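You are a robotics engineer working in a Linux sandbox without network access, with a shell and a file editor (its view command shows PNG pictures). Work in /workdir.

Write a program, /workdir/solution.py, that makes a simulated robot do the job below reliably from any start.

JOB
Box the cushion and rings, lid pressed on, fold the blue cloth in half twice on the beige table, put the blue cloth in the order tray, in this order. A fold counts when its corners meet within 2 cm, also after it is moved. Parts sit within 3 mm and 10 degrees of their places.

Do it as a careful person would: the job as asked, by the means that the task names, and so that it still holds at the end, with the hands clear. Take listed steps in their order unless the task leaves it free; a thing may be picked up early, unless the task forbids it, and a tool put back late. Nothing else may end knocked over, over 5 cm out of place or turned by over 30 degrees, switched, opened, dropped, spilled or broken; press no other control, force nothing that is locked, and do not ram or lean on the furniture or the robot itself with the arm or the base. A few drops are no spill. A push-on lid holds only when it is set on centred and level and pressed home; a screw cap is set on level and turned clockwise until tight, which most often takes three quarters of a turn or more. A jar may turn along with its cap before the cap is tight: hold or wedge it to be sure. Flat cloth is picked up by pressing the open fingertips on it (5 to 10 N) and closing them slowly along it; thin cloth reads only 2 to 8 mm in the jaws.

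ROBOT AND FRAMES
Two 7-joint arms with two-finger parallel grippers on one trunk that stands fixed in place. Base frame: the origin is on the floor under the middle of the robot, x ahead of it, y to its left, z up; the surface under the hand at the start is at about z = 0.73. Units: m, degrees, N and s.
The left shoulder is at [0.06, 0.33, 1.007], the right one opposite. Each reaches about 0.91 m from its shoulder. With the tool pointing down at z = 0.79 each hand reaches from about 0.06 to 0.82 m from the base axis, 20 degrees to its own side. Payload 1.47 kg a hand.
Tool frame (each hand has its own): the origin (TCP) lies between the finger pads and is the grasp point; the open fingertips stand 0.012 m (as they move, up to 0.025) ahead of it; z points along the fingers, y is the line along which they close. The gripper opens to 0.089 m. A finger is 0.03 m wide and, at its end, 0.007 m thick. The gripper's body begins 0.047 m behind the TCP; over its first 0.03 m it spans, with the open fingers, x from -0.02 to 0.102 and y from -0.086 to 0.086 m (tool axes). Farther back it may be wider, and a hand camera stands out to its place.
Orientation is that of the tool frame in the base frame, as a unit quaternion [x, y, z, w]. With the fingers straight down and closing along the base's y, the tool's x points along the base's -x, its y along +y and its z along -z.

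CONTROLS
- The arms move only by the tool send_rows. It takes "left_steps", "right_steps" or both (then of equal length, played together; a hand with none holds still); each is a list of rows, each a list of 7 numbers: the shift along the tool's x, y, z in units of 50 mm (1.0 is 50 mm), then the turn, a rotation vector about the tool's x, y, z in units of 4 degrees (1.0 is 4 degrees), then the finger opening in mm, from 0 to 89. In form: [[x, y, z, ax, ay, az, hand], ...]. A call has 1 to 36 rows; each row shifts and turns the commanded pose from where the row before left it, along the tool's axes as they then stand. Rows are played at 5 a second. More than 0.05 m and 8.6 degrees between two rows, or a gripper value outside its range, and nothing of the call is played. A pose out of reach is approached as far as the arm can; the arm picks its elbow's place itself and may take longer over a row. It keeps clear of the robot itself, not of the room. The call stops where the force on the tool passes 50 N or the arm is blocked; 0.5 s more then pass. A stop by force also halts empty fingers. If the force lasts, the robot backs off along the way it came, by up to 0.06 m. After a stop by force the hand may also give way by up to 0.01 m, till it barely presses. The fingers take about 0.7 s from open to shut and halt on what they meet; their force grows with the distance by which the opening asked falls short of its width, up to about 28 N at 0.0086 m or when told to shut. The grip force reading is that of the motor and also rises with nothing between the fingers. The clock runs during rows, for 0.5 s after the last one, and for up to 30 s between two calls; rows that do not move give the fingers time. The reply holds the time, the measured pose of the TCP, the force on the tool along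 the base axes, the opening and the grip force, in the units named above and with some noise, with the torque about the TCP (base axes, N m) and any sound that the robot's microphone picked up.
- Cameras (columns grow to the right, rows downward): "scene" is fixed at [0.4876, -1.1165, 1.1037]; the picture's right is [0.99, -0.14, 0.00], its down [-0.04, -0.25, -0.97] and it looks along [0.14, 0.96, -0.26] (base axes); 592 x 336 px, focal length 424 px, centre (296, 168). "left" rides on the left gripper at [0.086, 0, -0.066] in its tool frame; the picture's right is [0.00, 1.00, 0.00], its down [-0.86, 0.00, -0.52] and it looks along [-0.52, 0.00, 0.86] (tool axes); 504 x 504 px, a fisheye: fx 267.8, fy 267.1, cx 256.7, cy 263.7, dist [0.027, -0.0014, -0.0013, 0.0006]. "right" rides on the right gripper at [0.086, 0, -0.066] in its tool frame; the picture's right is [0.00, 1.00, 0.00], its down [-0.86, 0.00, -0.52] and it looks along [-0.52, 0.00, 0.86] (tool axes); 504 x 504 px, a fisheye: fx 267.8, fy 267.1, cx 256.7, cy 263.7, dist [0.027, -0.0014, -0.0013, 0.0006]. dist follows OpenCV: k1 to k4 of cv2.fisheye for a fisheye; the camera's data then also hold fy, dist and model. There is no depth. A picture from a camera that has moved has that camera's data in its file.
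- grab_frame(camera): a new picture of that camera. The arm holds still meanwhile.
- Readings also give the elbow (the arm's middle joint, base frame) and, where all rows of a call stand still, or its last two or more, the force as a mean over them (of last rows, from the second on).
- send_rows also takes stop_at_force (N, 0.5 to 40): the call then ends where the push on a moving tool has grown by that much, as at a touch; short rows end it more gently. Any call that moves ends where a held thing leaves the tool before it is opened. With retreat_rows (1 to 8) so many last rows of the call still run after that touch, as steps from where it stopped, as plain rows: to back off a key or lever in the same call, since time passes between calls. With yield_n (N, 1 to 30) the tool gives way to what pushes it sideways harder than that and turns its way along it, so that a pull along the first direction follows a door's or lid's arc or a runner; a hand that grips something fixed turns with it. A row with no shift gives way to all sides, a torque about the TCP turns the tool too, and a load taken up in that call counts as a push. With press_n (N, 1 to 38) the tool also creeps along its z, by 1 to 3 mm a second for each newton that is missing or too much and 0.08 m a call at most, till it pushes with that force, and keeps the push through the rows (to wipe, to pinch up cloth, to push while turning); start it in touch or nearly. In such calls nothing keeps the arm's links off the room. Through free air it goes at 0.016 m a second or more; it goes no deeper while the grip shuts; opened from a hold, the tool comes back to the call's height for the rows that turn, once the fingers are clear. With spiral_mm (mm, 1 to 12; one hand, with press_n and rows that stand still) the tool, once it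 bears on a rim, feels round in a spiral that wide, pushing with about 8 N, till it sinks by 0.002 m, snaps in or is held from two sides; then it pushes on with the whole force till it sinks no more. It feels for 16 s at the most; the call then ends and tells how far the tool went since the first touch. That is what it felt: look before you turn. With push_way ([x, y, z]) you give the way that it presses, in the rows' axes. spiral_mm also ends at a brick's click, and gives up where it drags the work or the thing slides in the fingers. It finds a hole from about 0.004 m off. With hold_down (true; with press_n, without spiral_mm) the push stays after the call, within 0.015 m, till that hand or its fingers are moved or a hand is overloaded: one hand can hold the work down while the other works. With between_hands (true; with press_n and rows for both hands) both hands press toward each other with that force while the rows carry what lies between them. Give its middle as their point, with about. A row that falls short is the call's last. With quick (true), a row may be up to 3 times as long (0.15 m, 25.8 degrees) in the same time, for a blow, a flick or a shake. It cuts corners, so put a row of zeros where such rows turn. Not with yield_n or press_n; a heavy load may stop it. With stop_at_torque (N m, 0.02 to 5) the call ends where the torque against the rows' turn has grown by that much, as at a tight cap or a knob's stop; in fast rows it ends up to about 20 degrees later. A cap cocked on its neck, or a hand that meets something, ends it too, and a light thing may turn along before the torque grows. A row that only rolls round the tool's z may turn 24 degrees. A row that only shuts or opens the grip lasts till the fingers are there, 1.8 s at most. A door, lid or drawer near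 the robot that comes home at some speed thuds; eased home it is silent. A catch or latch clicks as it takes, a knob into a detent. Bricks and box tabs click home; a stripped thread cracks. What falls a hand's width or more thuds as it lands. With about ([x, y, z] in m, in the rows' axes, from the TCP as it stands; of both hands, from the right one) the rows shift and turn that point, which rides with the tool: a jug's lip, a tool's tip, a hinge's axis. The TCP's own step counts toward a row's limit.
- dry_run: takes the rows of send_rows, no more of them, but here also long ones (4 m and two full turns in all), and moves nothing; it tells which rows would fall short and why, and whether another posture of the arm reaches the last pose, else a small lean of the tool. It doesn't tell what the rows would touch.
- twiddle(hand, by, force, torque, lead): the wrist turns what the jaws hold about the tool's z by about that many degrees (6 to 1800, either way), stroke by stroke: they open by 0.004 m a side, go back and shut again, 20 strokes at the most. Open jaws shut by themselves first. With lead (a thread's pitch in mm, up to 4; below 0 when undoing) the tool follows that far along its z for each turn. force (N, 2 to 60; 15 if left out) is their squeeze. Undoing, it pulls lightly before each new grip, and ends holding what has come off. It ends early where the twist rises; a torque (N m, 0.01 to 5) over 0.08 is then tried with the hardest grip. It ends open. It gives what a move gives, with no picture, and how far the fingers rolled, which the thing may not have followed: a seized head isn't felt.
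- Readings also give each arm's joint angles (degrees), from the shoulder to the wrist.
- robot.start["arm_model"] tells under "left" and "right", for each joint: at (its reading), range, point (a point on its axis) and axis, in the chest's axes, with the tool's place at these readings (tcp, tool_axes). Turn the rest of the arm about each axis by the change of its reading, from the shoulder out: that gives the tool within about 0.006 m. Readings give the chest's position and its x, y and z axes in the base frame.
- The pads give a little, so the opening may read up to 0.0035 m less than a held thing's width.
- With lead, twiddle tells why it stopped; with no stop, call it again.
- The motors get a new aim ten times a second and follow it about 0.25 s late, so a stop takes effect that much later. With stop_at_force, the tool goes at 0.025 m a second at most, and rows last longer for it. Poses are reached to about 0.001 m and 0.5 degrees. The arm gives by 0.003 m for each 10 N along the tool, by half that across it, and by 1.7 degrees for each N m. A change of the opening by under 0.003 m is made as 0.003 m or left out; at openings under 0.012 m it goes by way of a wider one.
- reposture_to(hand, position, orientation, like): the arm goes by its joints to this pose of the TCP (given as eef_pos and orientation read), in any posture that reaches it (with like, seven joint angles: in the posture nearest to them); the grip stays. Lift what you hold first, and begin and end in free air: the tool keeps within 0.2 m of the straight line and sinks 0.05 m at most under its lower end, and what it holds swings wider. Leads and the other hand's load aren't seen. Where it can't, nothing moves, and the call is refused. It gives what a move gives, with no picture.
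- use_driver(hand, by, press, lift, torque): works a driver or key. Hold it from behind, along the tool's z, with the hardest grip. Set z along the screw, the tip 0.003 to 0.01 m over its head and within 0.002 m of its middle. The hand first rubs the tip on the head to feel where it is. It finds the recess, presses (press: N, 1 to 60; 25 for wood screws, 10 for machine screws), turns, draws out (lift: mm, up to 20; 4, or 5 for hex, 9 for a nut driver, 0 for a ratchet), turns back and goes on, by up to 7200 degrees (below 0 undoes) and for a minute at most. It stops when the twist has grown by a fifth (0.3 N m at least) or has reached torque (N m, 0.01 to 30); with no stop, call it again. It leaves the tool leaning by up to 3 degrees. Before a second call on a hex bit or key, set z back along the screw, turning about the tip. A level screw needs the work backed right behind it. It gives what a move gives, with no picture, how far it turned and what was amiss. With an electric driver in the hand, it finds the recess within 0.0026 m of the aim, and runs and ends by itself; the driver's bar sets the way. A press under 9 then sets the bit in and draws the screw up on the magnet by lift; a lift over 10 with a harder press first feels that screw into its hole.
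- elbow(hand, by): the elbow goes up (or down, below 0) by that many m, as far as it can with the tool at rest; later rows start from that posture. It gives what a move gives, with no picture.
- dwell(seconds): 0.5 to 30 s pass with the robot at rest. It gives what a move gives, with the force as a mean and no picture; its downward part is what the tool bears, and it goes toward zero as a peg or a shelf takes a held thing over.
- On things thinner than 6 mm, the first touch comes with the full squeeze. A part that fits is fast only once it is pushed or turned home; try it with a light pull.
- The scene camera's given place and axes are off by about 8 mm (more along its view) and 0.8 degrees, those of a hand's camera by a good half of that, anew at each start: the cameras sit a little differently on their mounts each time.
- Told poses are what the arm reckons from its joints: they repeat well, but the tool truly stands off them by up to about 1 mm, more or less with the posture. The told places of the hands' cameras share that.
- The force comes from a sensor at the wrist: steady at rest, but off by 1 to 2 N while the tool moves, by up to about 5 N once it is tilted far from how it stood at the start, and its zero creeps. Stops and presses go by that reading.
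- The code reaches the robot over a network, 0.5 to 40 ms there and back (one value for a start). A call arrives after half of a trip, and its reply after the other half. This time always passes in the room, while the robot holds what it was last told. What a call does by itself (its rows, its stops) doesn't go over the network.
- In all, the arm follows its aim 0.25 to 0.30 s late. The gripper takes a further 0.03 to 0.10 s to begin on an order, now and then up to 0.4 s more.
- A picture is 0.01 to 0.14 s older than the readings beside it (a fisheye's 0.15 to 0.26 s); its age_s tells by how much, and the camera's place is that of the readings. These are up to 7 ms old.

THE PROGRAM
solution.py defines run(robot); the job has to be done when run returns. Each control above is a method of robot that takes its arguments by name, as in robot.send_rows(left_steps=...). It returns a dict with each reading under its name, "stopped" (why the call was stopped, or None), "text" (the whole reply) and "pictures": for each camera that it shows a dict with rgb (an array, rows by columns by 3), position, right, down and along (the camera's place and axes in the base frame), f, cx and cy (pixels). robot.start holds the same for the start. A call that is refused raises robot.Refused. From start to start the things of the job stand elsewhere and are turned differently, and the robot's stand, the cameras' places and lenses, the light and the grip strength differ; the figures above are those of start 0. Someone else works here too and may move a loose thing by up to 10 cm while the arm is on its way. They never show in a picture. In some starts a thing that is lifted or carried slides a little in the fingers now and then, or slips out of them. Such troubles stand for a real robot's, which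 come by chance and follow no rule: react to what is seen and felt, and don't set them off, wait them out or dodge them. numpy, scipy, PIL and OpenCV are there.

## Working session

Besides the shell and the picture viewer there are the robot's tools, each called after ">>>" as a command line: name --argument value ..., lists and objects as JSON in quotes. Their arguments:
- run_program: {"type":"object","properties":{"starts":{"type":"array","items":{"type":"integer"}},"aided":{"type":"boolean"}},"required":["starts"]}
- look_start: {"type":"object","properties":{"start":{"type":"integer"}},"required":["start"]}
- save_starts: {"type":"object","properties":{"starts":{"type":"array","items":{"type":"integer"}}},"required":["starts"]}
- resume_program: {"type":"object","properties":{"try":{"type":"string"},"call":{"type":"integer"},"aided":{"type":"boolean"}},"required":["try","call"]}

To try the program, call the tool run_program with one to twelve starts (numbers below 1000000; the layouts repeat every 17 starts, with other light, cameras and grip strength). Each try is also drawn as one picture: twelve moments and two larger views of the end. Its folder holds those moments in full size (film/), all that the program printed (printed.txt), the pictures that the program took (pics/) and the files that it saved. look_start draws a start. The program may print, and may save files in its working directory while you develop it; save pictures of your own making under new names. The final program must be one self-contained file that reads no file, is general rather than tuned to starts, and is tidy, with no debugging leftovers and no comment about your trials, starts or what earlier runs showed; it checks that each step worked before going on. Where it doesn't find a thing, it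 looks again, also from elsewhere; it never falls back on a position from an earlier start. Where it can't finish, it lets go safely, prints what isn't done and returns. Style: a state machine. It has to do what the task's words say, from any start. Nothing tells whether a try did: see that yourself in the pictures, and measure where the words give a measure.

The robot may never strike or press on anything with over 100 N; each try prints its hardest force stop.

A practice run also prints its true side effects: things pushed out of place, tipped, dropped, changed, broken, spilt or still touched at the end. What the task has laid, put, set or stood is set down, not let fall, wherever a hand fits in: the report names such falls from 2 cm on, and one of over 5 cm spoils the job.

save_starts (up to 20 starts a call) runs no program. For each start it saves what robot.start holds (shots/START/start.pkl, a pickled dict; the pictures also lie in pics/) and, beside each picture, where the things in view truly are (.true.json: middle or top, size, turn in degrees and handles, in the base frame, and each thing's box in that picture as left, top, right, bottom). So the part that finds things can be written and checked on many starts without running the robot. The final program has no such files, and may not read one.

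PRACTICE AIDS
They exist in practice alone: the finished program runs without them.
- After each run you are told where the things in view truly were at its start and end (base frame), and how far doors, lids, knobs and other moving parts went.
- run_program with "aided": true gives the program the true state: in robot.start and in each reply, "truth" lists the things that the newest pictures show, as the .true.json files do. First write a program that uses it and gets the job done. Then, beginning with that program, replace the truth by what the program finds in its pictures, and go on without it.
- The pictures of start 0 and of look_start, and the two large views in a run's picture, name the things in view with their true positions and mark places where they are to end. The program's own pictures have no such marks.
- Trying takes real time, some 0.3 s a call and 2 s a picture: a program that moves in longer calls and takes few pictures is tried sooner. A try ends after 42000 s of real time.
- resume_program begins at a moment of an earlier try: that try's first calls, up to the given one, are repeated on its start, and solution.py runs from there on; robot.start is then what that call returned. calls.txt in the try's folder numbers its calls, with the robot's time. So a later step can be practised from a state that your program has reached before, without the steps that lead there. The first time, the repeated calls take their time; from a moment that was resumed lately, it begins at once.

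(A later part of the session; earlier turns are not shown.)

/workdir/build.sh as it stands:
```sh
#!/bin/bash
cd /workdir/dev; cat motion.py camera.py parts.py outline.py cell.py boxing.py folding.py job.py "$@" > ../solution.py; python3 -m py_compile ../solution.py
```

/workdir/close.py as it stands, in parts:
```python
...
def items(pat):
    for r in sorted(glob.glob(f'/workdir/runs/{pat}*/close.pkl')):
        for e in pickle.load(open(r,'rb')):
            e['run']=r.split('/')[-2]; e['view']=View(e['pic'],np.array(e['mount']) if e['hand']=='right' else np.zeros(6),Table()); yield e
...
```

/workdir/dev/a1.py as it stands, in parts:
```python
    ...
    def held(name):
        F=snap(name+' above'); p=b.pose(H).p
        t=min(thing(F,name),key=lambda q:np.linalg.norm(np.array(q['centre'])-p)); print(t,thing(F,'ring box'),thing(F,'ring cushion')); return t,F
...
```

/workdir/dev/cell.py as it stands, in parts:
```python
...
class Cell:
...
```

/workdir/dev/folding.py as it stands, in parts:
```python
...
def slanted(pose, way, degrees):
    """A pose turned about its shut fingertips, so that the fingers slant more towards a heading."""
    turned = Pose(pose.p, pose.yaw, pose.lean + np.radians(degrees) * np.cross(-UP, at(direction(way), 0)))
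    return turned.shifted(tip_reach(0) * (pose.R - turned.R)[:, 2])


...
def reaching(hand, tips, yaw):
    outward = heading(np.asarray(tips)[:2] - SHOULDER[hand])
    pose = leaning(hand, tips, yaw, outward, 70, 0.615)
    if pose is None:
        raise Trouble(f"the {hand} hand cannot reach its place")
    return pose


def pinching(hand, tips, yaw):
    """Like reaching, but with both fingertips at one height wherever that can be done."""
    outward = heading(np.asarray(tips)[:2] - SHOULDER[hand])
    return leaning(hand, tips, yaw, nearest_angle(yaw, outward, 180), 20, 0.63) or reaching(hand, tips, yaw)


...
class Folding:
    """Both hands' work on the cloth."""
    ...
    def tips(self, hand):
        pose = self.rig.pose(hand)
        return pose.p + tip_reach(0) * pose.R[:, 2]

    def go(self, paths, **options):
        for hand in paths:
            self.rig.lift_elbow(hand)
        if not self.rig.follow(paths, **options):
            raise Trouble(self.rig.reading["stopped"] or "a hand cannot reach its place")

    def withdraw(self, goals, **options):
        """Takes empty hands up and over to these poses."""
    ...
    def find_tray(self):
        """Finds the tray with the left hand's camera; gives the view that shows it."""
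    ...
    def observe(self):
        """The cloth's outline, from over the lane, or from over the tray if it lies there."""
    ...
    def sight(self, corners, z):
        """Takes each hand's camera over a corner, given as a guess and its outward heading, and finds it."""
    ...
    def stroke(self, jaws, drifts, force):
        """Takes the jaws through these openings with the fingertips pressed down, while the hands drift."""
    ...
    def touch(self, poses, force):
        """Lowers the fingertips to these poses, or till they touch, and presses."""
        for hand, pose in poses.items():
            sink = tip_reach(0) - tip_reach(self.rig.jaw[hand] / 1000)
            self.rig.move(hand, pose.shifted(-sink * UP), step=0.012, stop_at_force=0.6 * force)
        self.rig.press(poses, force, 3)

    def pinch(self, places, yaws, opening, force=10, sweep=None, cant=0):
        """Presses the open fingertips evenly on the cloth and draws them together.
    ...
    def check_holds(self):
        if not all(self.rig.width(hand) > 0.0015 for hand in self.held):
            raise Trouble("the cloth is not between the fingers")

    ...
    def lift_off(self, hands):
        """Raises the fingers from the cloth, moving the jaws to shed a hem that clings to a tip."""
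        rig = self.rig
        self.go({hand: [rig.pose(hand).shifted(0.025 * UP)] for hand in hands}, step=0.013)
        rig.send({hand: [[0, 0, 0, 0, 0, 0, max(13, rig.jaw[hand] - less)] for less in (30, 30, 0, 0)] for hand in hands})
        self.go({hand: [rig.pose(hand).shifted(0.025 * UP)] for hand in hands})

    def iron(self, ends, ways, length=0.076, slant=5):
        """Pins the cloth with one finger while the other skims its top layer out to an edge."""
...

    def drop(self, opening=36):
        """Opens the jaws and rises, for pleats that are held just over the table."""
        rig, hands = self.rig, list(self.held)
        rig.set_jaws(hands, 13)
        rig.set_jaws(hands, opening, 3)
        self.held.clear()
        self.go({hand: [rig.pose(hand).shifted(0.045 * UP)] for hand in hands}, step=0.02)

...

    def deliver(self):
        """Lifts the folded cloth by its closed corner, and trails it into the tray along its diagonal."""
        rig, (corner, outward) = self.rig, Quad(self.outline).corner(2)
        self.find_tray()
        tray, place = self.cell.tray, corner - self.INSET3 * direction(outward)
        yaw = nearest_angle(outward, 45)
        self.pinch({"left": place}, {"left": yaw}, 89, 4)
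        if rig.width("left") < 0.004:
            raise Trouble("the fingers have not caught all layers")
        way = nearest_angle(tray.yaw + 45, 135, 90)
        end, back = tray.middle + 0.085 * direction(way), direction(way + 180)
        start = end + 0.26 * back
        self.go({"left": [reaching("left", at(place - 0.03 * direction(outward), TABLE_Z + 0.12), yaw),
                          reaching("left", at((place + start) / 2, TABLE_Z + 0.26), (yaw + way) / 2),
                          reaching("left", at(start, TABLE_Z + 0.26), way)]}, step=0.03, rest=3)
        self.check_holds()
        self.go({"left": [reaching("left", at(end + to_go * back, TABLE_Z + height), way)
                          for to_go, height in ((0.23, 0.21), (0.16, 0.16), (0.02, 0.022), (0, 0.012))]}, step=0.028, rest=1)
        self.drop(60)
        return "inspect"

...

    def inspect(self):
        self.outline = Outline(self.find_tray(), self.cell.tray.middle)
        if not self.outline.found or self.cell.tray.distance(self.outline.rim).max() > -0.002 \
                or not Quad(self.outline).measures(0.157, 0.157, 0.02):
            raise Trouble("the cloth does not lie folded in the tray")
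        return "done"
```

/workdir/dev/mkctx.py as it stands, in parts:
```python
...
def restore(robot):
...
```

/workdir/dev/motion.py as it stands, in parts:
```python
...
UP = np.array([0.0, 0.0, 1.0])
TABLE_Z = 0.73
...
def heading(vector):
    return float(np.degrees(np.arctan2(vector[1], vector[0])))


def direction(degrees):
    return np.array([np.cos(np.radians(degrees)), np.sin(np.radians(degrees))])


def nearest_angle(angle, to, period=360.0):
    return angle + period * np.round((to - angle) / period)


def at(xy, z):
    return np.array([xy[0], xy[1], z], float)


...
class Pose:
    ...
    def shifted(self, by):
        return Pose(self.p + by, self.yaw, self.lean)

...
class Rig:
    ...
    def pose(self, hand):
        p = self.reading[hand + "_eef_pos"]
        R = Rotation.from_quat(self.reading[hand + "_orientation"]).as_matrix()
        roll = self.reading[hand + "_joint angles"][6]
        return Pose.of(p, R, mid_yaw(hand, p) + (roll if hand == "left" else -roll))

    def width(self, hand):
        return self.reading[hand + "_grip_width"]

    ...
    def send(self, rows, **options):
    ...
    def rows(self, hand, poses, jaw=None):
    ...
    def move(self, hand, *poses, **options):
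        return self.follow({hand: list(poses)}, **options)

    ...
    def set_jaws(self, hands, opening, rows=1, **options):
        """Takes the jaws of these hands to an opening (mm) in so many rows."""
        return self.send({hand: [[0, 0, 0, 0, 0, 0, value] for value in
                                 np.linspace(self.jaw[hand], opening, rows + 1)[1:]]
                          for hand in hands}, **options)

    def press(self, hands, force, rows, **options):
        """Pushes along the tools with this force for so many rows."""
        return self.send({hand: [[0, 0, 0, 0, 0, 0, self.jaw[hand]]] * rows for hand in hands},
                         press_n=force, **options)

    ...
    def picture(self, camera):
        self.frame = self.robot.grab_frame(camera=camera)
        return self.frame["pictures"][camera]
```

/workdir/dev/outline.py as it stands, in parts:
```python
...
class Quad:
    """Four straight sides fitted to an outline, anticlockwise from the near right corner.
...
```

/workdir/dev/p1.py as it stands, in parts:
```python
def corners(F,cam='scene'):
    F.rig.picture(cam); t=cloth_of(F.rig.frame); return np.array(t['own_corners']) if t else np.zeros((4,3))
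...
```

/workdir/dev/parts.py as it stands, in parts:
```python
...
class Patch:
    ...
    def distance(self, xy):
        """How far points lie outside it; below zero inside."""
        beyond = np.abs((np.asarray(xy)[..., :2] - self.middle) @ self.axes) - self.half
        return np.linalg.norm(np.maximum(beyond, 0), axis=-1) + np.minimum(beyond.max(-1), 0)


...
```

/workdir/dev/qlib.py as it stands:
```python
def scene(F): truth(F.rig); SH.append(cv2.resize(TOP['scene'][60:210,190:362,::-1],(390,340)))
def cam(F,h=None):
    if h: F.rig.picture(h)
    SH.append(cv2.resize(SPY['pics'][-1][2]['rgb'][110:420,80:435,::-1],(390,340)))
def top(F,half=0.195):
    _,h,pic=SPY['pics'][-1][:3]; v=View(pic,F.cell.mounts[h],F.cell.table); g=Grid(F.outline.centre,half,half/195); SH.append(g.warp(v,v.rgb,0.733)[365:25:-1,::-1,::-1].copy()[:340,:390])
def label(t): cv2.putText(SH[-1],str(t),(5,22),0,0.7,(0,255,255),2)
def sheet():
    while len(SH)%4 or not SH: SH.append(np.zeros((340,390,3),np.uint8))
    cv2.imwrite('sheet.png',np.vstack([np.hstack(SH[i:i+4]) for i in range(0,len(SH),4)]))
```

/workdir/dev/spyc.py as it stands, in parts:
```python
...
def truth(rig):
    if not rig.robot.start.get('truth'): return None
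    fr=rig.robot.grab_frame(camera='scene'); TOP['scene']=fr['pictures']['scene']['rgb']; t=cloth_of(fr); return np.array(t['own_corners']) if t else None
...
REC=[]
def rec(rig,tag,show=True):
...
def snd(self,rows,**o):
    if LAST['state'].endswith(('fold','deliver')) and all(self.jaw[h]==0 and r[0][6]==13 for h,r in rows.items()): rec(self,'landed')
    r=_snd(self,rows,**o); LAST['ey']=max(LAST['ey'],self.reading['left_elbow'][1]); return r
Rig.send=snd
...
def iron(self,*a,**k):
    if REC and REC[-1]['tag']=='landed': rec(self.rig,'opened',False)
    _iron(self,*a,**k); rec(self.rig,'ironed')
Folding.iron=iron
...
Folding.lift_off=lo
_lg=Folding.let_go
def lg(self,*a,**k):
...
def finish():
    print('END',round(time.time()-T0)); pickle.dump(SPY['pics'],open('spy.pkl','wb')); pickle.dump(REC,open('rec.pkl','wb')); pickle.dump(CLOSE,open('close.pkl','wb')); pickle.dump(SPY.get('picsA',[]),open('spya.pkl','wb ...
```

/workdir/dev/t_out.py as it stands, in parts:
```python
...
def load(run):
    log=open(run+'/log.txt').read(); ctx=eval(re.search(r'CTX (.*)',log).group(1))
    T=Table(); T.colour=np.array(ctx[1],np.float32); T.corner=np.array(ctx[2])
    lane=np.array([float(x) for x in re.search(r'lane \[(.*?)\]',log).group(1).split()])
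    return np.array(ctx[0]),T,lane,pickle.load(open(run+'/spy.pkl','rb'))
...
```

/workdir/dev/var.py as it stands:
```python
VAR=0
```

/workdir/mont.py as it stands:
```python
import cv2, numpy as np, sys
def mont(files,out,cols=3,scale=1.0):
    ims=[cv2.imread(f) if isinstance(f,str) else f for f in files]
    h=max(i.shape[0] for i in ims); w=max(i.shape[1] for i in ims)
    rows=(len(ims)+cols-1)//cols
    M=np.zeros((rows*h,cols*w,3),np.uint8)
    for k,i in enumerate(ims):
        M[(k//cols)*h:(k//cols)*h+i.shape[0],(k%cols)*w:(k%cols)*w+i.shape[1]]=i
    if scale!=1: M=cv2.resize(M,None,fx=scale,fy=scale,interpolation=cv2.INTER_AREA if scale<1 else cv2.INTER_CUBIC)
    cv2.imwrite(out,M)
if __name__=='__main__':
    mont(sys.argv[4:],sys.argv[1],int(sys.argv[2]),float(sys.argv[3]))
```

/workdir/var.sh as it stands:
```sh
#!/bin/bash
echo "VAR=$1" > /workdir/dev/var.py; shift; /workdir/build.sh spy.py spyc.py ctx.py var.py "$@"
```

```bash
cd /workdir && grep -v CTX runs/060*/log.txt; rm -f v/a.png; python3 mont.py v/a.png 1 0.75 runs/059*/sheet.png runs/060*/sheet.png
```

```text
lane [0.33  0.131] tray [0.381 0.445] [0.116 0.115] 80.0
 508.9 observe top1 cover 0.29 true [8, 7, 7, 13] quad [161, 160, 165, 157] flaw 5
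 515.9 sight right -6,0 0,0 -3,-9 -5,-2
 524.1   delive before   -6,0,5 -1,2,10 -3,9,9 XY 9 3D 13
 543.4   delive pinched  -7,-3,12 -1,-3,7 -1,-3,25 XY 8 3D 25
 543.4 pinch l 6.5mm 10N
 543.4   delive pinched  -7,-3,12 -1,-3,7 -1,-3,25 XY 8 3D 25
 548.8   delive hanging  -1,5,12 -2,-1,6 -2,-1,27 XY 6 3D 27
 552.7   delive laid     -1,5,13 -2,0,7 -2,0,28 XY 5 3D 28
 552.7   delive landed   -1,5,13 -2,0,7 -2,0,28 XY 5 3D 28
 556.4   delive dropped  3,15,13 3,9,14 3,12,24 XY 15 3D 27
 562.0   delive pressed  8,22,0 5,19,1 12,22,2 XY 25 3D 25
 563.0   delive landed   7,20,0 5,18,1 10,21,4 XY 23 3D 24
 565.3   delive off      7,20,0 5,18,1 10,21,4 XY 23 3D 24
 565.3   delive final    7,20,0 5,18,1 10,21,4 XY 23 3D 24
 570.1 inspect top2 cover 0.21 true [21, 3, 7, 24] quad [82, 158, 159, 168] flaw 14 in tray 0.001
TROUBLE the cloth does not lie folded in the tray
END 122
```

View /workdir/v/a.png

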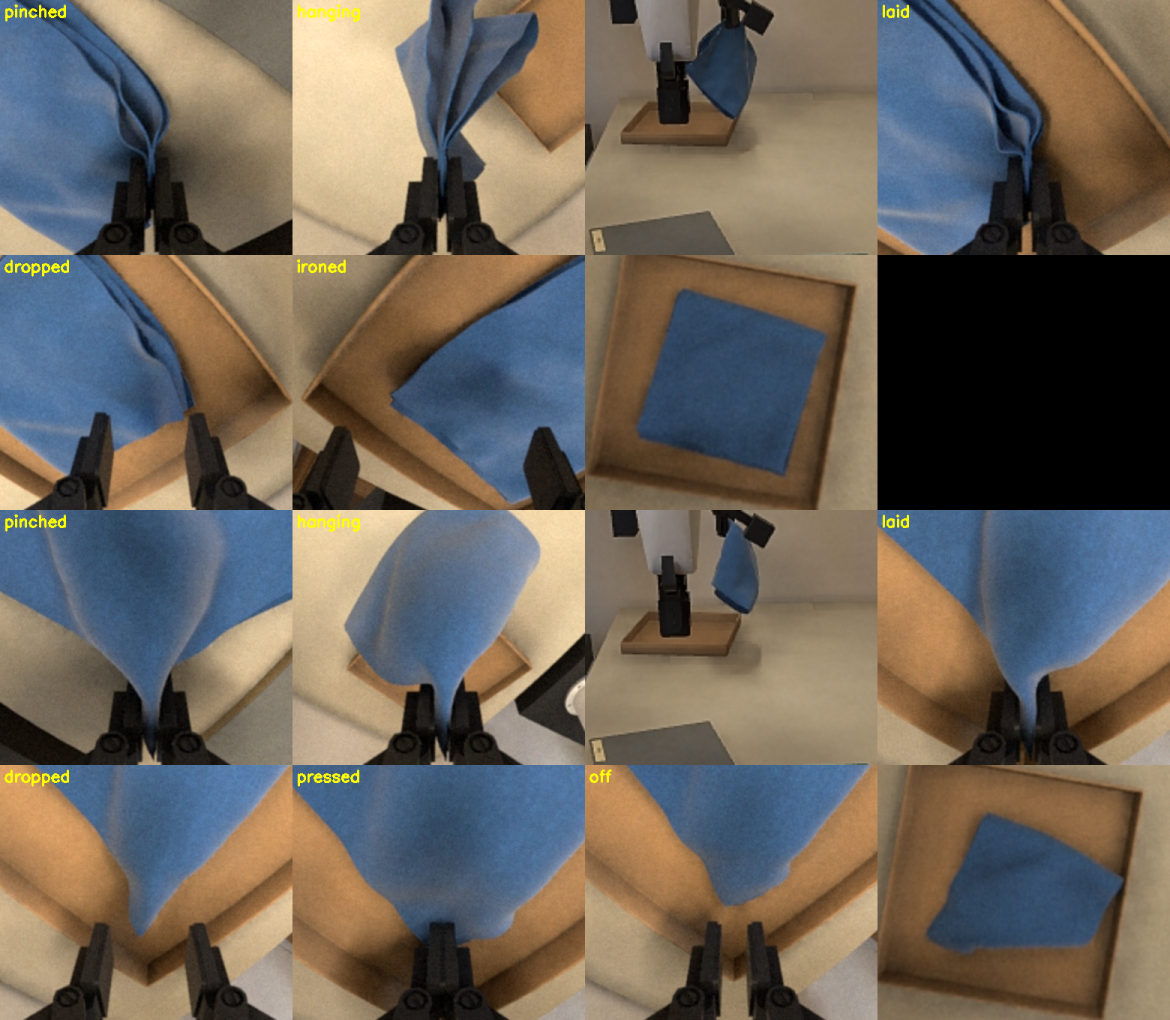

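```bash
cd /workdir
tail -3 runs/059_start3/calls.txt; cat > dev/q14.py <<'E'
def run(robot):
    job=restore(robot); self=F=job.folding; rig=F.rig
    def pics(t,h='left'):
        rig.picture(h); SH.append(cv2.resize(SPY['pics'][-1][2]['rgb'][130:400,100:410,::-1],(390,340))); SH[-1]=cv2.convertScaleAbs(SH[-1],alpha=1.5); label(t); rec(rig,t)
    try:
        LAST['state']='deliver'; rec(rig,'before')
        tray=F.cell.tray; way=nearest_angle(tray.yaw+45,135,90); back=direction(way+180); tip=LAST['C0'][:,:2].mean(0)
        F.withdraw({'left':reaching('left',at(tip+0.03*back,TABLE_Z+0.06),way+180)},jaw=13,rest=2); pics('look')
        for ins,f in ((0.05,5),(0.032,5),(0.016,5)):
            down=reaching('left',at(tip+ins*back,TABLE_Z+0.005),way+90)
            F.go({'left':[down.shifted(0.05*UP)]},jaw=0); F.touch({'left':down},f); rec(rig,f'p{ins}'); F.go({'left':[down.shifted(0.05*UP)]},rest=1); pics('off')
    except Trouble as e: print('TROUBLE',e)
    finally: sheet(); finish()
E
./var.sh 0 qlib.py q14.py
```

```text
357 569.0 s elbow
358 571.0 s send_rows
359 571.0 s grab_frame
```

>>> resume_program --try "059_start3" --call 355 --aided true

```text
start 3: the program ran to its end; ended at 591 s after 27 calls; force stops 0; side effects: none; picture: runs/061_start3/film.png
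truly, at the start (base frame, m): ring box middle [0.292, -0.216, 0.747], turned 126.0 degrees; ring cushion middle [0.439, -0.122, 0.751], turned -162.0 degrees; copper ring middle [0.392, -0.191, 0.75], turned 118.0 degrees; copper ring middle [0.266, -0.353, 0.741], turned -18.0 degrees; copper ring middle [0.324, -0.357, 0.741], turned 132.0 degrees; ring box lid middle [0.292, -0.05, 0.754], turned -125.0 degrees; blue cloth middle [0.431, 0.129, 0.746], its own corners [[0.494, 0.043, 0.731], [0.43, 0.132, 0.731], [0.338, 0.237, 0.731], [0.498, 0.132, 0.731]], 28% lying open; beige table top [0.596, 0.152, 0.73], turned 90.0 degrees; order tray top [0.382, 0.446, 0.734], turned -100.0 degrees; grey work board middle [0.377, -0.156, 0.737], turned -75.0 degrees
truly, at the end (base frame, m): ring box middle [0.619, -0.266, 0.738], turned 180.0 degrees; ring box lid middle [0.619, -0.266, 0.762], turned 180.0 degrees; blue cloth middle [0.377, 0.439, 0.739], its own corners [[0.326, 0.53, 0.747], [0.324, 0.529, 0.753], [0.332, 0.533, 0.753], [0.323, 0.516, 0.737]], 26% lying open; beige table top [0.596, 0.152, 0.73], turned 90.0 degrees; order tray top [0.382, 0.446, 0.734], turned -100.0 degrees; order tray middle [0.382, 0.446, 0.744], turned -100.0 degrees; grey work board middle [0.377, -0.156, 0.737], turned -75.0 degrees
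```

```bash
cd /workdir && grep -v CTX runs/061*/log.txt
```

```text
lane [0.33  0.131] tray [0.381 0.445] [0.116 0.115] 80.0
 566.9   delive before   0,11,17 1,13,11 7,15,17 XY 17 3D 24
 571.2   delive look     0,11,17 1,13,11 7,15,17 XY 17 3D 24
 578.3   delive p0.05    2,10,17 2,14,9 10,14,16 XY 17 3D 23
 579.5   delive off      1,11,16 2,13,10 8,15,16 XY 17 3D 23
 584.2   delive p0.032   0,13,8 3,14,2 8,17,6 XY 19 3D 20
 585.3   delive off      1,12,17 3,14,11 9,16,18 XY 18 3D 26
 590.1   delive p0.016   0,15,2 3,15,0 8,19,3 XY 21 3D 21
 591.2   delive off      1,13,16 3,14,10 9,17,16 XY 19 3D 25
END 202
```

View /workdir/runs/061_start3/sheet.png

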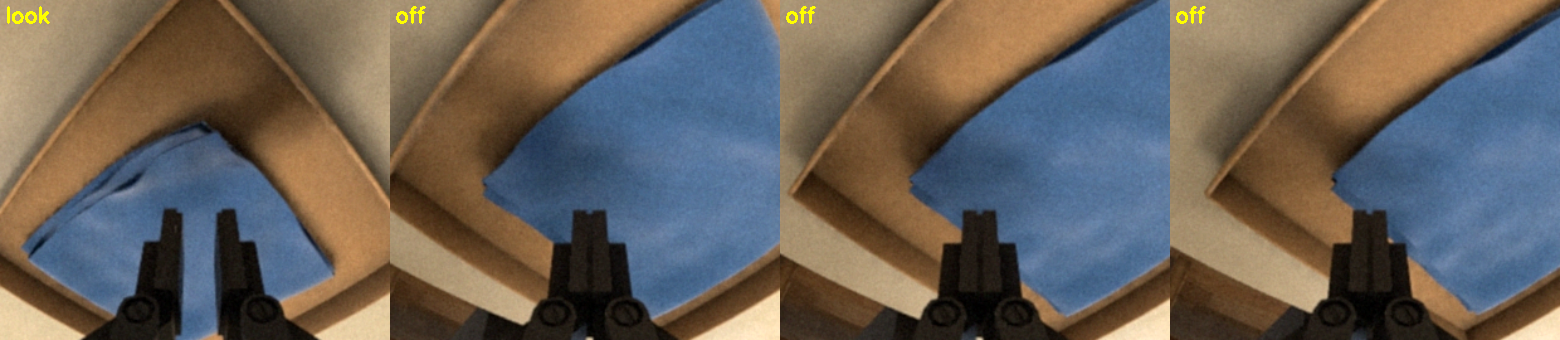

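```bash
cd /workdir
python3 - <<'E'
s=open('dev/folding.py').read()
a=s.index('    def deliver('); b=s.index('    def inspect(')
s=s[:a]+'''    def slide(self, xy, by):
        """Presses on the folded cloth and shifts it over the table."""
        down = pinching("right", at(xy, TABLE_Z + 0.001), 180)
        self.withdraw({"right": down.shifted(0.05 * UP)}, jaw=70)
        self.touch({"right": down}, 4)
        self.rig.move("right", self.rig.pose("right").shifted(at(by, 0)), step=0.008, press_n=4)
        self.lift_off(["right"])

    def deliver(self):
        """Lifts the folded cloth by the tips of its four corners, and trails it into the tray along its diagonal."""
        rig, (guess, outward) = self.rig, Quad(self.outline).corner(0)
        if self.cell.board.distance(guess + 0.025 * direction(outward + 110)) < 0.03:
            self.slide(self.outline.centre, (0, 0.04))
            return "size up"
        corner = self.sight({"right": (guess, outward)}, TABLE_Z + 0.008)["right"]
        self.find_tray()
        tray, inset = self.cell.tray, self.INSET3
        place, yaw = corner - inset * direction(outward), nearest_angle(outward, 225)
        self.pinch({"left": place}, {"left": yaw}, 2000 * inset + 38, 4)
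        way = nearest_angle(tray.yaw + 45, 135, 90)
        end, back = tray.middle + (0.107 - inset) * direction(way), direction(way + 180)
        self.go({"left": [reaching("left", at(place - 0.04 * direction(outward), TABLE_Z + 0.09), yaw),
                          reaching("left", at(place - 0.1 * direction(outward), TABLE_Z + 0.22), yaw),
                          reaching("left", at(end + 0.26 * back, TABLE_Z + 0.26), way)]}, step=0.03, rest=3)
        self.check_holds()
        self.go({"left": [reaching("left", at(end + to_go * back, TABLE_Z + height), way)
                          for to_go, height in ((0.23, 0.21), (0.16, 0.16), (0.02, 0.03), (0, 0.012))]}, step=0.028, rest=1)
        self.drop()
        down = reaching("left", at(end, TABLE_Z + 0.005), way)
        self.go({"left": [down.shifted(0.05 * UP)]}, jaw=self.PAT)
        self.touch({"left": down}, 4)
        self.lift_off(["left"])
        return "inspect"

    INSET3 = 0.015
    PAT = 13

'''+s[b:]
s=s.replace("def drop(self, opening=36):","def drop(self):").replace("rig.set_jaws(hands, opening, 3)","rig.set_jaws(hands, 36, 3)")
s=s.replace("[[0, 0, 0, 0, 0, 0, max(13, rig.jaw[hand] - less)] for less in (30, 30, 0, 0)]","[[0, 0, 0, 0, 0, 0, jaw] for jaw in (max(13, abs(rig.jaw[hand] - 40)),) * 3]")
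open('dev/folding.py','w').write(s)
s=open('dev/spyc.py').read()
s=s.replace("_lg=Folding.let_go","""_dr=Folding.drop
def dr(self):
    rec(self.rig,'landed'); _dr(self); rec(self.rig,'dropped',LAST['state']=='deliver')
Folding.drop=dr
_lg=Folding.let_go""")
s=s.replace("""    if LAST['state'].endswith(('fold','deliver')) and all(self.jaw[h]==0 and r[0][6]==13 for h,r in rows.items()): rec(self,'landed')
""","").replace("""    if REC and REC[-1]['tag']=='landed': rec(self.rig,'opened',False)
""","")
open('dev/spyc.py','w').write(s)
E
cat > dev/q12.py <<'E'
LAST['verbose']=True
Folding.INSET3,Folding.PAT=[(0.015,13),(0.011,13),(0.011,0)][VAR]
def run(robot):
    job=restore(robot); F=job.folding; rig=F.rig
    try:
        F.outline=F.observe(); F.deliver()
        cam(F,'left')
        try: F.inspect()
        finally: top(F,0.15)
    except Trouble as e: print('TROUBLE',e)
    finally: sheet(); finish()
E
./var.sh 0 qlib.py q12.py
```

```text
(no output)
```

>>> resume_program --try "054_start3" --call 311 --aided true

```text
start 3: the program ran to its end; ended at 571 s after 38 calls; force stops 0; side effects: none; picture: runs/062_start3/film.png
truly, at the start (base frame, m): ring box middle [0.292, -0.216, 0.747], turned 126.0 degrees; ring cushion middle [0.439, -0.122, 0.751], turned -162.0 degrees; copper ring middle [0.392, -0.191, 0.75], turned 118.0 degrees; copper ring middle [0.266, -0.353, 0.741], turned -18.0 degrees; copper ring middle [0.324, -0.357, 0.741], turned 132.0 degrees; ring box lid middle [0.292, -0.05, 0.754], turned -125.0 degrees; blue cloth middle [0.431, 0.129, 0.746], its own corners [[0.494, 0.043, 0.731], [0.43, 0.132, 0.731], [0.338, 0.237, 0.731], [0.498, 0.132, 0.731]], 28% lying open; beige table top [0.596, 0.152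, 0.73], turned 90.0 degrees; order tray top [0.382, 0.446, 0.734], turned -100.0 degrees; grey work board middle [0.377, -0.156, 0.737], turned -75.0 degrees
truly, at the end (base frame, m): ring box middle [0.619, -0.266, 0.738], turned 180.0 degrees; ring box lid middle [0.619, -0.266, 0.762], turned 180.0 degrees; blue cloth middle [0.378, 0.443, 0.742], its own corners [[0.313, 0.529, 0.737], [0.318, 0.528, 0.74], [0.324, 0.532, 0.742], [0.331, 0.525, 0.735]], 24% lying open; beige table top [0.596, 0.152, 0.73], turned 90.0 degrees; order tray top [0.382, 0.446, 0.734], turned -100.0 degrees; order tray middle [0.382, 0.446, 0.744], turned -100.0 degrees; grey work board middle [0.377, -0.156, 0.737], turned -75.0 degrees
```

```bash
cd /workdir && grep -v CTX runs/062*/log.txt | tail -n +3; ./var.sh 1 qlib.py q12.py
```

```text
 515.9 sight right -6,-1 0,-1 -3,-10 -5,-3
 524.6   delive before   -6,0,5 -1,2,10 -3,9,9 XY 9 3D 13
 544.4   delive pinched  2,1,15 5,3,18 2,2,24 XY 6 3D 24
 544.4 pinch l 4.3mm 3N
 553.5   delive landed   1,0,19 3,-3,24 2,0,30 XY 4 3D 30
 557.1   delive dropped  -10,5,14 -7,2,18 -4,5,23 XY 11 3D 24
 563.1   delive stroked  -17,3,1 -13,2,2 -6,5,4 XY 17 3D 17
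 566.2   delive final    -18,4,2 -13,3,5 -7,7,7 XY 18 3D 19
 570.6 inspect top2 cover 0.25 true [19, 6, 7, 12] quad [145, 161, 148, 146] flaw 7 in tray -0.021
END 145
```

>>> resume_program --try "054_start3" --call 311 --aided true

```text
start 3: the program ran to its end; ended at 570 s after 38 calls; force stops 0; side effects: none; picture: runs/063_start3/film.png
truly, at the start (base frame, m): ring box middle [0.292, -0.216, 0.747], turned 126.0 degrees; ring cushion middle [0.439, -0.122, 0.751], turned -162.0 degrees; copper ring middle [0.392, -0.191, 0.75], turned 118.0 degrees; copper ring middle [0.266, -0.353, 0.741], turned -18.0 degrees; copper ring middle [0.324, -0.357, 0.741], turned 132.0 degrees; ring box lid middle [0.292, -0.05, 0.754], turned -125.0 degrees; blue cloth middle [0.431, 0.129, 0.746], its own corners [[0.494, 0.043, 0.731], [0.43, 0.132, 0.731], [0.338, 0.237, 0.731], [0.498, 0.132, 0.731]], 28% lying open; beige table top [0.596, 0.152, 0.73], turned 90.0 degrees; order tray top [0.382, 0.446, 0.734], turned -100.0 degrees; grey work board middle [0.377, -0.156, 0.737], turned -75.0 degrees
truly, at the end (base frame, m): ring box middle [0.619, -0.266, 0.738], turned 180.0 degrees; ring box lid middle [0.619, -0.266, 0.762], turned 180.0 degrees; blue cloth middle [0.391, 0.42, 0.748], its own corners [[0.333, 0.534, 0.735], [0.326, 0.529, 0.741], [0.329, 0.53, 0.739], [0.399, 0.326, 0.76]], 24% lying open; beige table top [0.596, 0.152, 0.73], turned 90.0 degrees; order tray top [0.382, 0.446, 0.734], turned -100.0 degrees; order tray middle [0.382, 0.446, 0.744], turned -100.0 degrees; grey work board middle [0.377, -0.156, 0.737], turned -75.0 degrees
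```

```bash
cd /workdir && grep -v CTX runs/063*/log.txt | tail -n +3
```

```text
 515.9 sight right -6,-1 0,-1 -3,-10 -5,-3
 524.6   delive before   -6,0,5 -1,2,10 -3,9,9 XY 9 3D 13
 543.0   delive pinched  -1,-2,10 2,3,11 2,3,21 XY 6 3D 21
 543.0 pinch l 4.3mm 3N
 552.7   delive landed   -78,202,-7 -74,198,-8 -73,195,8 XY 217 3D 217
 556.5   delive dropped  -68,208,-20 -72,203,-11 -73,201,-6 XY 219 3D 220
 561.8   delive stroked  -66,207,-26 -75,200,-24 -70,202,-25 XY 217 3D 219
 565.0   delive final    -66,208,-25 -73,203,-19 -70,204,-21 XY 218 3D 220
 569.5 inspect top2 cover 0.25 in tray 0.011
TROUBLE the cloth does not lie folded in the tray
END 153
```

```bash
cd /workdir; sed -n '/def scoop/,/def inspect/p;/def deliver/,/def inspect/p' dev/folding_old.py | uniq | head -60; python3 - <<'E'
import pickle,glob,numpy as np
mm=lambda v:(np.asarray(v)*1000).round().astype(int).tolist()
for d in sorted(glob.glob('runs/03[789]*')):
    try: R=pickle.load(open(d+'/rec.pkl','rb'))
    except Exception as e: continue
    R=[r for r in R if r['state']=='deliver']
    if R: print(d, list(R[0].keys()) if d.endswith('038_start3') else '')
    for r in R:
        C=r['C']
        if r['tag']=='before': o=np.argsort(C[:,2])
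        print('   ',r['tag'],[mm(C[k]-C[o[0]]) for k in o[1:]])
E
```

```text
    def scoop(self, crease, along):
        """Holds a thick cloth down with one finger while the other sweeps its crease up against it."""
        rig, inward, self.opening = self.rig, along - 90, 38
        grip = Grip(crease + 0.014 * direction(inward), along)
        yaw = self.wrist_yaw("left", grip, 0)
        down = tilted(at(grip.xy, TABLE_Z), yaw, inward, 6)
        self.go({"left": [reaching("left", at(grip.xy, self.CLEAR_Z), yaw), down.shifted(0.04 * UP)]}, jaw=self.opening)
        rig.move("left", down, step=0.012, stop_at_force=4)
        rig.press(["left"], 6, 3)
        jaws, side = np.linspace(self.opening, 13, 7), np.sign(down.R[:2, 1] @ direction(inward))
        rows = [[0, side * (wide - narrow) / 100, 0, 0, 0, 0, narrow] for wide, narrow in zip(jaws, jaws[1:])]
        rig.send({"left": rows + [[0, side * 0.09, 0, 0, 0, 0, 0], [0] * 7]}, press_n=6)
        if rig.squeeze("left") < 14:
            rig.shut("left")
        self.held["left"] = yaw - along
        if rig.width("left") < 0.003:
            raise Trouble("the fingers have not caught all layers")
        self.go({"left": [rig.pose("left").shifted(0.02 * UP)]}, step=0.01, rest=1)

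    def deliver(self):
        """Lifts the folded cloth by its last crease, and trails it into the tray."""
        quad = Quad(self.outline)
        self.find_tray()
        self.scoop(quad.middles[2], heading(quad.corners[2] - quad.corners[3]))
        way = nearest_angle(self.cell.tray.yaw, 90, 90)
        self.lay_doubled(self.cell.tray.middle + 0.055 * direction(way), way, {"left": way - 90}, 25, rim=0.028)
        return "inspect"

    def inspect(self):
runs/038_start3 ['grips', 't', 'state', 'tag', 'top', 'C', 'im', 'tips', 'yaw', 'w']
    before [[-3, -6, 3], [-8, -23, 8], [-5, -12, 11]]
    pinched [[-3, -4, 4], [-8, -23, 8], [-3, -4, 11]]
    hang [[-2, -25, 14], [0, -10, -11], [-1, -52, 25]]
    let_go [[4, 11, 4], [-2, -6, 13], [12, 16, 7]]
runs/039_start0 
    before [[-10, -26, 1], [-10, -29, 3], [-23, -29, 6]]
    pinched [[-11, -25, 2], [-11, -26, 3], [-24, -25, 7]]
    hang [[7, -22, -17], [-2, -31, -14], [-17, -40, -11]]
    laid [[-16, -22, 2], [-18, -20, 3], [-29, -17, 7]]
    let_go [[-16, -22, 2], [-18, -20, 3], [-29, -18, 7]]
runs/039_start1 
    before [[24, -2, 2], [21, 16, 2], [14, 7, 4]]
    pinched [[25, -1, 2], [21, 16, 2], [15, 9, 4]]
    hang [[137, -67, 0], [151, 95, 66], [159, 62, 70]]
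    laid [[109, 20, 1], [144, 138, 9], [123, 132, 7]]
    let_go [[117, 21, 0], [153, 139, 8], [131, 133, 6]]
runs/039_start12 
    before [[-22, -20, 6], [-20, -19, 7], [-7, -15, 10]]
    pinched [[-22, -20, 7], [-20, -18, 8], [-7, -15, 11]]
    hang [[-134, 8, -56], [-18, -44, 16], [-133, -2, -56]]
    laid [[-148, -8, 22], [9, 14, 0], [-163, -20, 6]]
    let_go [[-147, -8, 22], [9, 14, 0], [-163, -20, 6]]
runs/039_start15 
    before [[8, -12, 3], [-10, -15, 7], [-12, -13, 8]]
    pinched [[7, -7, 2], [-10, -12, 8], [-12, -7, 7]]
    hang [[8, -11, 5], [-15, -14, -6], [-2, -30, 19]]
    laid [[11, 3, 3], [-12, -3, 12], [0, 11, 6]]
    before [[11, 2, 1], [0, 9, 5], [-11, -5, 10]]
    pinched [[12, 6, 2], [1, 12, 6], [-12, -4, 12]]
    hang [[25, -14, 45], [19, -34, 50], [-22, -44, 21]]
    laid [[36, 37, -4], [25, 38, 1], [-17, 8, 10]]
    before [[-1, -20, 0], [-21, -7, 3], [-22, -14, 20]]
    pinched [[-2, -19, 1], [-21, -7, 3], [-24, -11, 21]]
    hang [[-125, -129, -70], [-153, -21, -55], [-19, -31, 8]]
    laid [[-182, -112, -9], [-174, -57, 1], [-12, 13, 11]]
runs/039_start16 
    before [[-11, -7, 3], [2, 22, 3], [-38, 2, 5]]
    pinched [[-12, -5, 3], [3, 23, 4], [-38, 4, 5]]
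    hang [[-26, 6, -5], [8, 13, 22], [-57, 1, 6]]
    laid [[-27, -8, 2], [15, 36, 6], [-58, -3, 6]]
runs/039_start4 
    before [[24, -14, 0], [30, -14, 9], [-11, -13, 10]]
    pinched [[21, -16, 0], [28, -16, 9], [-10, -7, 11]]
    hang [[-145, -37, -65], [-42, -84, -57], [-27, -10, 8]]
    laid [[-192, -63, -8], [-95, -101, -8], [-17, 12, 0]]
    let_go [[-192, -63, -7], [-95, -101, -7], [-17, 11, 1]]
```

```bash
cd /workdir && cat > dev/q13.py <<'E'
def run(robot):
    job=restore(robot); self=F=job.folding; rig=F.rig; H='left'
    def pics(t,h='left'):
        rig.picture(h); SH.append(cv2.resize(SPY['pics'][-1][2]['rgb'][130:400,100:410,::-1],(390,340))); SH[-1]=cv2.convertScaleAbs(SH[-1],alpha=1.5); label(t)
    def show(t,way):
        C=truth(rig); o=LAST['order']; M=np.array([direction(way),direction(way+90)])
        print(f'{t:8}',*[','.join(map(str,mm([*M@(C[k]-C[o[0]])[:2],C[k,2]-C[o[0],2]]))) for k in o[1:]],'z0',mm(C[o[0],2]-0.73),'XY',mm(max(np.linalg.norm((a-b)[:2]) for a in C for b in C)),'3D',mm(max(np.linalg.norm(a-b) for a in C for b in C)))
    try:
        LAST['state']='deliver'; rec(rig,'before',False); LAST['state']=''; C=LAST['C0']
        F.outline=F.observe(); outward=Quad(F.outline).corner(0)[1]; corner=C[LAST['order'][0],:2]+(-0.005,0); show('before',outward)
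        F.withdraw({'right':Cell.PARK['right']}); tray=F.cell.tray; way=nearest_angle(tray.yaw+45,135,90); back=direction(way+180)
        op,rise,h,cant=[(36,0,0.03,6),(60,0.015,0.035,5),(44,0.008,0.03,12)][VAR]
        place=corner-(op/2000-0.005)*direction(outward); yaw=nearest_angle(outward-90,135); last=yaw+way-nearest_angle(outward,225)
        if not rise: F.pinch({H:place},{H:yaw},op,6,sweep=outward+180,cant=cant)
        else:
            down=slanted(pinching(H,at(place,TABLE_Z+0.001),yaw),outward+180,cant)
            F.go({H:[reaching(H,at(place,F.CLEAR_Z),yaw),down.shifted(0.04*UP)]},jaw=op); F.touch({H:down},5); rig.press([H],5,4,yield_n=1)
            F.stroke(np.linspace(op,24,8)[1:],{H:(op-24)/2000*direction(outward+180)},5); pics('swept'); show('swept',outward)
            R=rig.pose(H).R; rig.send({H:[[*(R.T@at(0.003*direction(outward+180),rise)/0.05),0,0,0,13],[0,0,0,0,0,0,0],[0]*7]}); F.held[H]=0
            F.go({H:[rig.pose(H).shifted(0.01*UP)]},rest=1); print('w',rig.width(H))
        place=F.tips(H)[:2]; pics('pinched'); show('pinched',outward)
        end=tray.middle-(0.105-op/1000)*back; start=end+0.25*back
        F.go({H:[reaching(H,at(place-0.02*direction(outward),TABLE_Z+0.09),yaw),reaching(H,at(place-0.08*direction(outward),TABLE_Z+0.21),yaw),reaching(H,at(start,TABLE_Z+0.25),last)]},step=0.03,rest=3)
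        F.go({H:[reaching(H,at(end+to_go*back,TABLE_Z+height),last) for to_go,height in((0.21,0.2),(0.14,0.15),(0.02,h+0.012),(0,h))]},step=0.028,rest=1)
        pics('laid'); show('laid',way); F.drop(); pics('dropped'); show('dropped',way)
        F.square_yaws=lambda *a:{H:last}
        F.iron({H:truth(rig)[:,:2].mean(0)-0.008*back},{H:way}); pics('ironed'); show('ironed',way)
    except Trouble as e: print('TROUBLE',e)
    finally: sheet(); finish()
E
./var.sh 0 qlib.py q13.py
```

```text
(no output)
```

>>> resume_program --try "054_start3" --call 311 --aided true

```text
start 3: the program ran to its end; ended at 548 s after 34 calls; force stops 0; side effects: none; picture: runs/064_start3/film.png
truly, at the start (base frame, m): ring box middle [0.292, -0.216, 0.747], turned 126.0 degrees; ring cushion middle [0.439, -0.122, 0.751], turned -162.0 degrees; copper ring middle [0.392, -0.191, 0.75], turned 118.0 degrees; copper ring middle [0.266, -0.353, 0.741], turned -18.0 degrees; copper ring middle [0.324, -0.357, 0.741], turned 132.0 degrees; ring box lid middle [0.292, -0.05, 0.754], turned -125.0 degrees; blue cloth middle [0.431, 0.129, 0.746], its own corners [[0.494, 0.043, 0.731], [0.43, 0.132, 0.731], [0.338, 0.237, 0.731], [0.498, 0.132, 0.731]], 28% lying open; beige table top [0.596, 0.152, 0.73], turned 90.0 degrees; order tray top [0.382, 0.446, 0.734], turned -100.0 degrees; grey work board middle [0.377, -0.156, 0.737], turned -75.0 degrees
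truly, at the end (base frame, m): ring box middle [0.619, -0.266, 0.738], turned 180.0 degrees; ring box lid middle [0.619, -0.266, 0.762], turned 180.0 degrees; blue cloth middle [0.4, 0.418, 0.745], its own corners [[0.33, 0.516, 0.744], [0.328, 0.517, 0.747], [0.334, 0.518, 0.747], [0.361, 0.339, 0.766]], 26% lying open; beige table top [0.596, 0.152, 0.73], turned 90.0 degrees; order tray top [0.382, 0.446, 0.734], turned -100.0 degrees; order tray middle [0.382, 0.446, 0.744], turned -100.0 degrees; grey work board middle [0.377, -0.156, 0.737], turned -75.0 degrees
```

```bash
cd /workdir && grep -v CTX runs/064*/log.txt | tail -n +3; ./var.sh 1 qlib.py q13.py
```

```text
before   4,-4,5 -1,-2,10 -4,-8,9 z0 2 XY 9 3D 13
 524.2 pinch l 4.1mm 4N
pinched  -11,-4,12 -11,-3,17 -12,-9,17 z0 10 XY 15 3D 23
laid     147,-80,0 147,-75,6 145,-81,5 z0 37 XY 167 3D 167
dropped  164,-77,-20 166,-76,-16 164,-82,-16 z0 37 XY 183 3D 184
ironed   163,-76,-22 165,-75,-19 162,-81,-19 z0 36 XY 181 3D 182
END 146
```

>>> resume_program --try "054_start3" --call 311 --aided true

```text
start 3: the program ran to its end; ended at 549 s after 37 calls; force stops 0; side effects: none; picture: runs/065_start3/film.png
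truly, at the start (base frame, m): ring box middle [0.292, -0.216, 0.747], turned 126.0 degrees; ring cushion middle [0.439, -0.122, 0.751], turned -162.0 degrees; copper ring middle [0.392, -0.191, 0.75], turned 118.0 degrees; copper ring middle [0.266, -0.353, 0.741], turned -18.0 degrees; copper ring middle [0.324, -0.357, 0.741], turned 132.0 degrees; ring box lid middle [0.292, -0.05, 0.754], turned -125.0 degrees; blue cloth middle [0.431, 0.129, 0.746], its own corners [[0.494, 0.043, 0.731], [0.43, 0.132, 0.731], [0.338, 0.237, 0.731], [0.498, 0.132, 0.731]], 28% lying open; beige table top [0.596, 0.152, 0.73], turned 90.0 degrees; order tray top [0.382, 0.446, 0.734], turned -100.0 degrees; grey work board middle [0.377, -0.156, 0.737], turned -75.0 degrees
truly, at the end (base frame, m): ring box middle [0.619, -0.266, 0.738], turned 180.0 degrees; ring box lid middle [0.619, -0.266, 0.762], turned 180.0 degrees; blue cloth middle [0.388, 0.437, 0.738], its own corners [[0.328, 0.524, 0.74], [0.33, 0.525, 0.74], [0.336, 0.528, 0.744], [0.336, 0.509, 0.735]], 27% lying open; beige table top [0.596, 0.152, 0.73], turned 90.0 degrees; order tray top [0.382, 0.446, 0.734], turned -100.0 degrees; order tray middle [0.382, 0.446, 0.744], turned -100.0 degrees; grey work board middle [0.377, -0.156, 0.737], turned -75.0 degrees
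```

```bash
cd /workdir && grep -v CTX runs/065*/log.txt | tail -n +3;  rm -f v/a.png; python3 mont.py v/a.png 1 0.7 runs/064*/sheet.png runs/065*/sheet.png
```

```text
before   4,-4,5 -1,-2,10 -4,-8,9 z0 2 XY 9 3D 13
swept    -1,-6,10 2,-4,9 3,-11,18 z0 8 XY 12 3D 21
w 0.0043
pinched  0,-6,14 1,-4,11 1,-4,29 z0 32 XY 6 3D 29
laid     0,-6,13 1,-4,10 0,-1,28 z0 43 XY 6 3D 28
dropped  8,-1,14 8,-4,14 7,-9,19 z0 8 XY 11 3D 22
ironed   17,-2,5 17,-4,5 16,-11,9 z0 5 XY 19 3D 21
END 175
```

View /workdir/v/a.png

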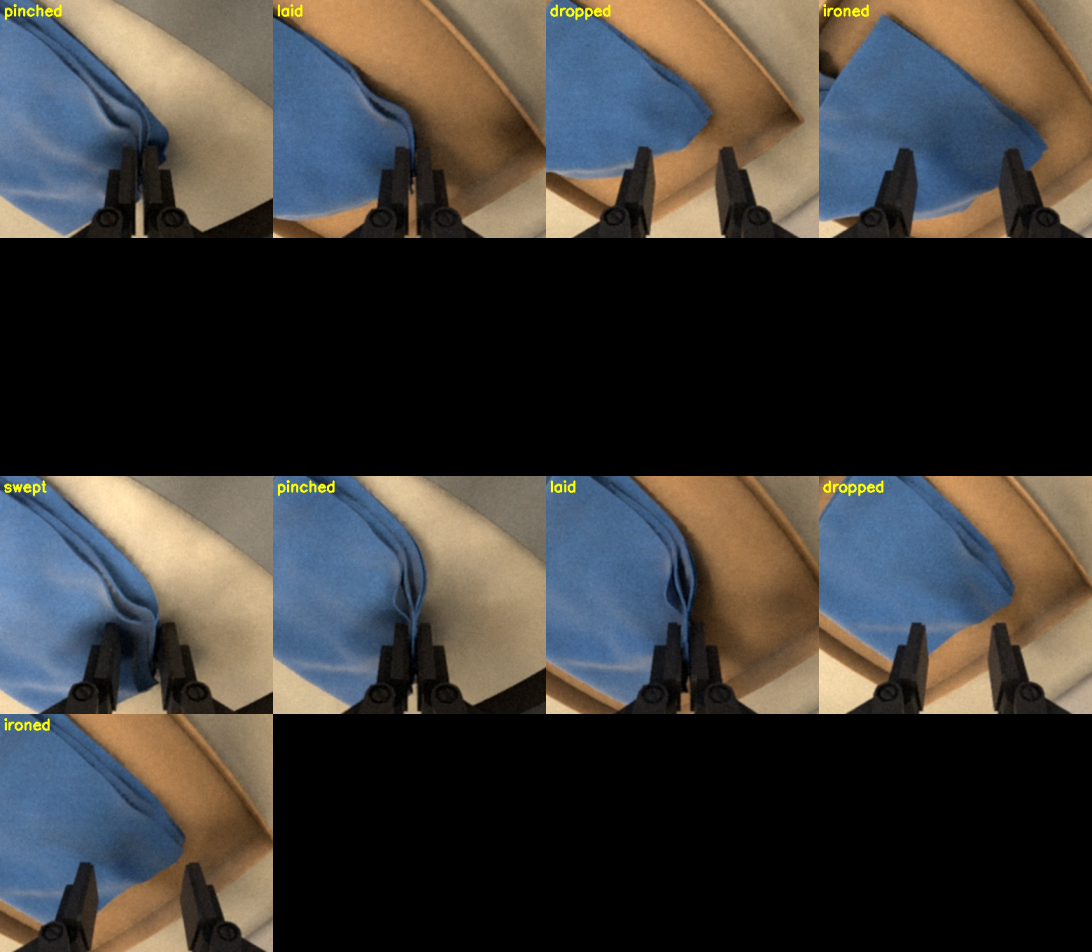

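```bash
cd /workdir
cat > dev/q15.py <<'E'
def run(robot):
    job=restore(robot); self=F=job.folding; rig=F.rig; H='left'
    def pics(t,h='left'):
        rig.picture(h); SH.append(cv2.resize(SPY['pics'][-1][2]['rgb'][60:400,60:450,::-1],(390,340))); SH[-1]=cv2.convertScaleAbs(SH[-1],alpha=1.5); label(t)
    def show(t,way):
        C=truth(rig); o=LAST['order']; M=np.array([direction(way-90),direction(way)])
        print(f'{t:8}',*[','.join(map(str,mm([*M@(C[k]-C[o[0]])[:2],C[k,2]-C[o[0],2]]))) for k in o[1:]],'z0',mm(C[o[0],2]-0.73),'XY',mm(max(np.linalg.norm((a-b)[:2]) for a in C for b in C)),'3D',mm(max(np.linalg.norm(a-b) for a in C for b in C)))
    try:
        LAST['state']='deliver'; rec(rig,'before',False); LAST['state']=''
        F.outline=F.observe(); Q=Quad(F.outline); out=heading(Q.corners[2]-Q.corners[3])+90; show('before',out)
        F.withdraw({'right':Cell.PARK['right']}); tray=F.cell.tray; way=nearest_angle(tray.yaw,90,90); ahead=direction(way)
        op,h=[(40,0.055),(40,0.07)][VAR]
        place=Q.middles[2]-(op/2000-0.004)*direction(out)
        F.pinch({H:place},{H:out+90},op,7,sweep=out+180,cant=7); pics('pinched'); show('pinched',out)
        P=lambda s,z:reaching(H,at(tray.middle+s*ahead,TABLE_Z+z),way+90)
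        F.go({H:[P(-0.19,0.03),P(-0.15,h)]},step=0.015,rest=1); pics('near'); show('near',way)
        for s in (-0.09,-0.04,0.01):
            F.go({H:[P(s,h)]},step=0.015,rest=1); pics(f'{s}'); show(f'{s}',way)
        F.go({H:[P(0.06,0.018)]},step=0.015,rest=1); pics('laid'); show('laid',way); F.drop(); show('dropped',way)
        try: F.inspect()
        finally: top(F,0.15)
    except Trouble as e: print('TROUBLE',e)
    finally: sheet(); finish()
E
./var.sh 0 qlib.py q15.py
```

```text
(no output)
```

>>> resume_program --try "054_start3" --call 311 --aided true

```text
start 3: the program ran to its end; ended at 539 s after 38 calls; force stops 0; side effects: none; picture: runs/066_start3/film.png
truly, at the start (base frame, m): ring box middle [0.292, -0.216, 0.747], turned 126.0 degrees; ring cushion middle [0.439, -0.122, 0.751], turned -162.0 degrees; copper ring middle [0.392, -0.191, 0.75], turned 118.0 degrees; copper ring middle [0.266, -0.353, 0.741], turned -18.0 degrees; copper ring middle [0.324, -0.357, 0.741], turned 132.0 degrees; ring box lid middle [0.292, -0.05, 0.754], turned -125.0 degrees; blue cloth middle [0.431, 0.129, 0.746], its own corners [[0.494, 0.043, 0.731], [0.43, 0.132, 0.731], [0.338, 0.237, 0.731], [0.498, 0.132, 0.731]], 28% lying open; beige table top [0.596, 0.152, 0.73], turned 90.0 degrees; order tray top [0.382, 0.446, 0.734], turned -100.0 degrees; grey work board middle [0.377, -0.156, 0.737], turned -75.0 degrees
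truly, at the end (base frame, m): ring box middle [0.619, -0.266, 0.738], turned 180.0 degrees; ring box lid middle [0.619, -0.266, 0.762], turned 180.0 degrees; blue cloth middle [0.386, 0.436, 0.738], its own corners [[0.311, 0.35, 0.742], [0.315, 0.368, 0.75], [0.297, 0.398, 0.738], [0.316, 0.35, 0.737]], 28% lying open; beige table top [0.596, 0.152, 0.73], turned 90.0 degrees; order tray top [0.382, 0.446, 0.734], turned -100.0 degrees; order tray middle [0.382, 0.446, 0.744], turned -100.0 degrees; grey work board middle [0.377, -0.156, 0.737], turned -75.0 degrees
```

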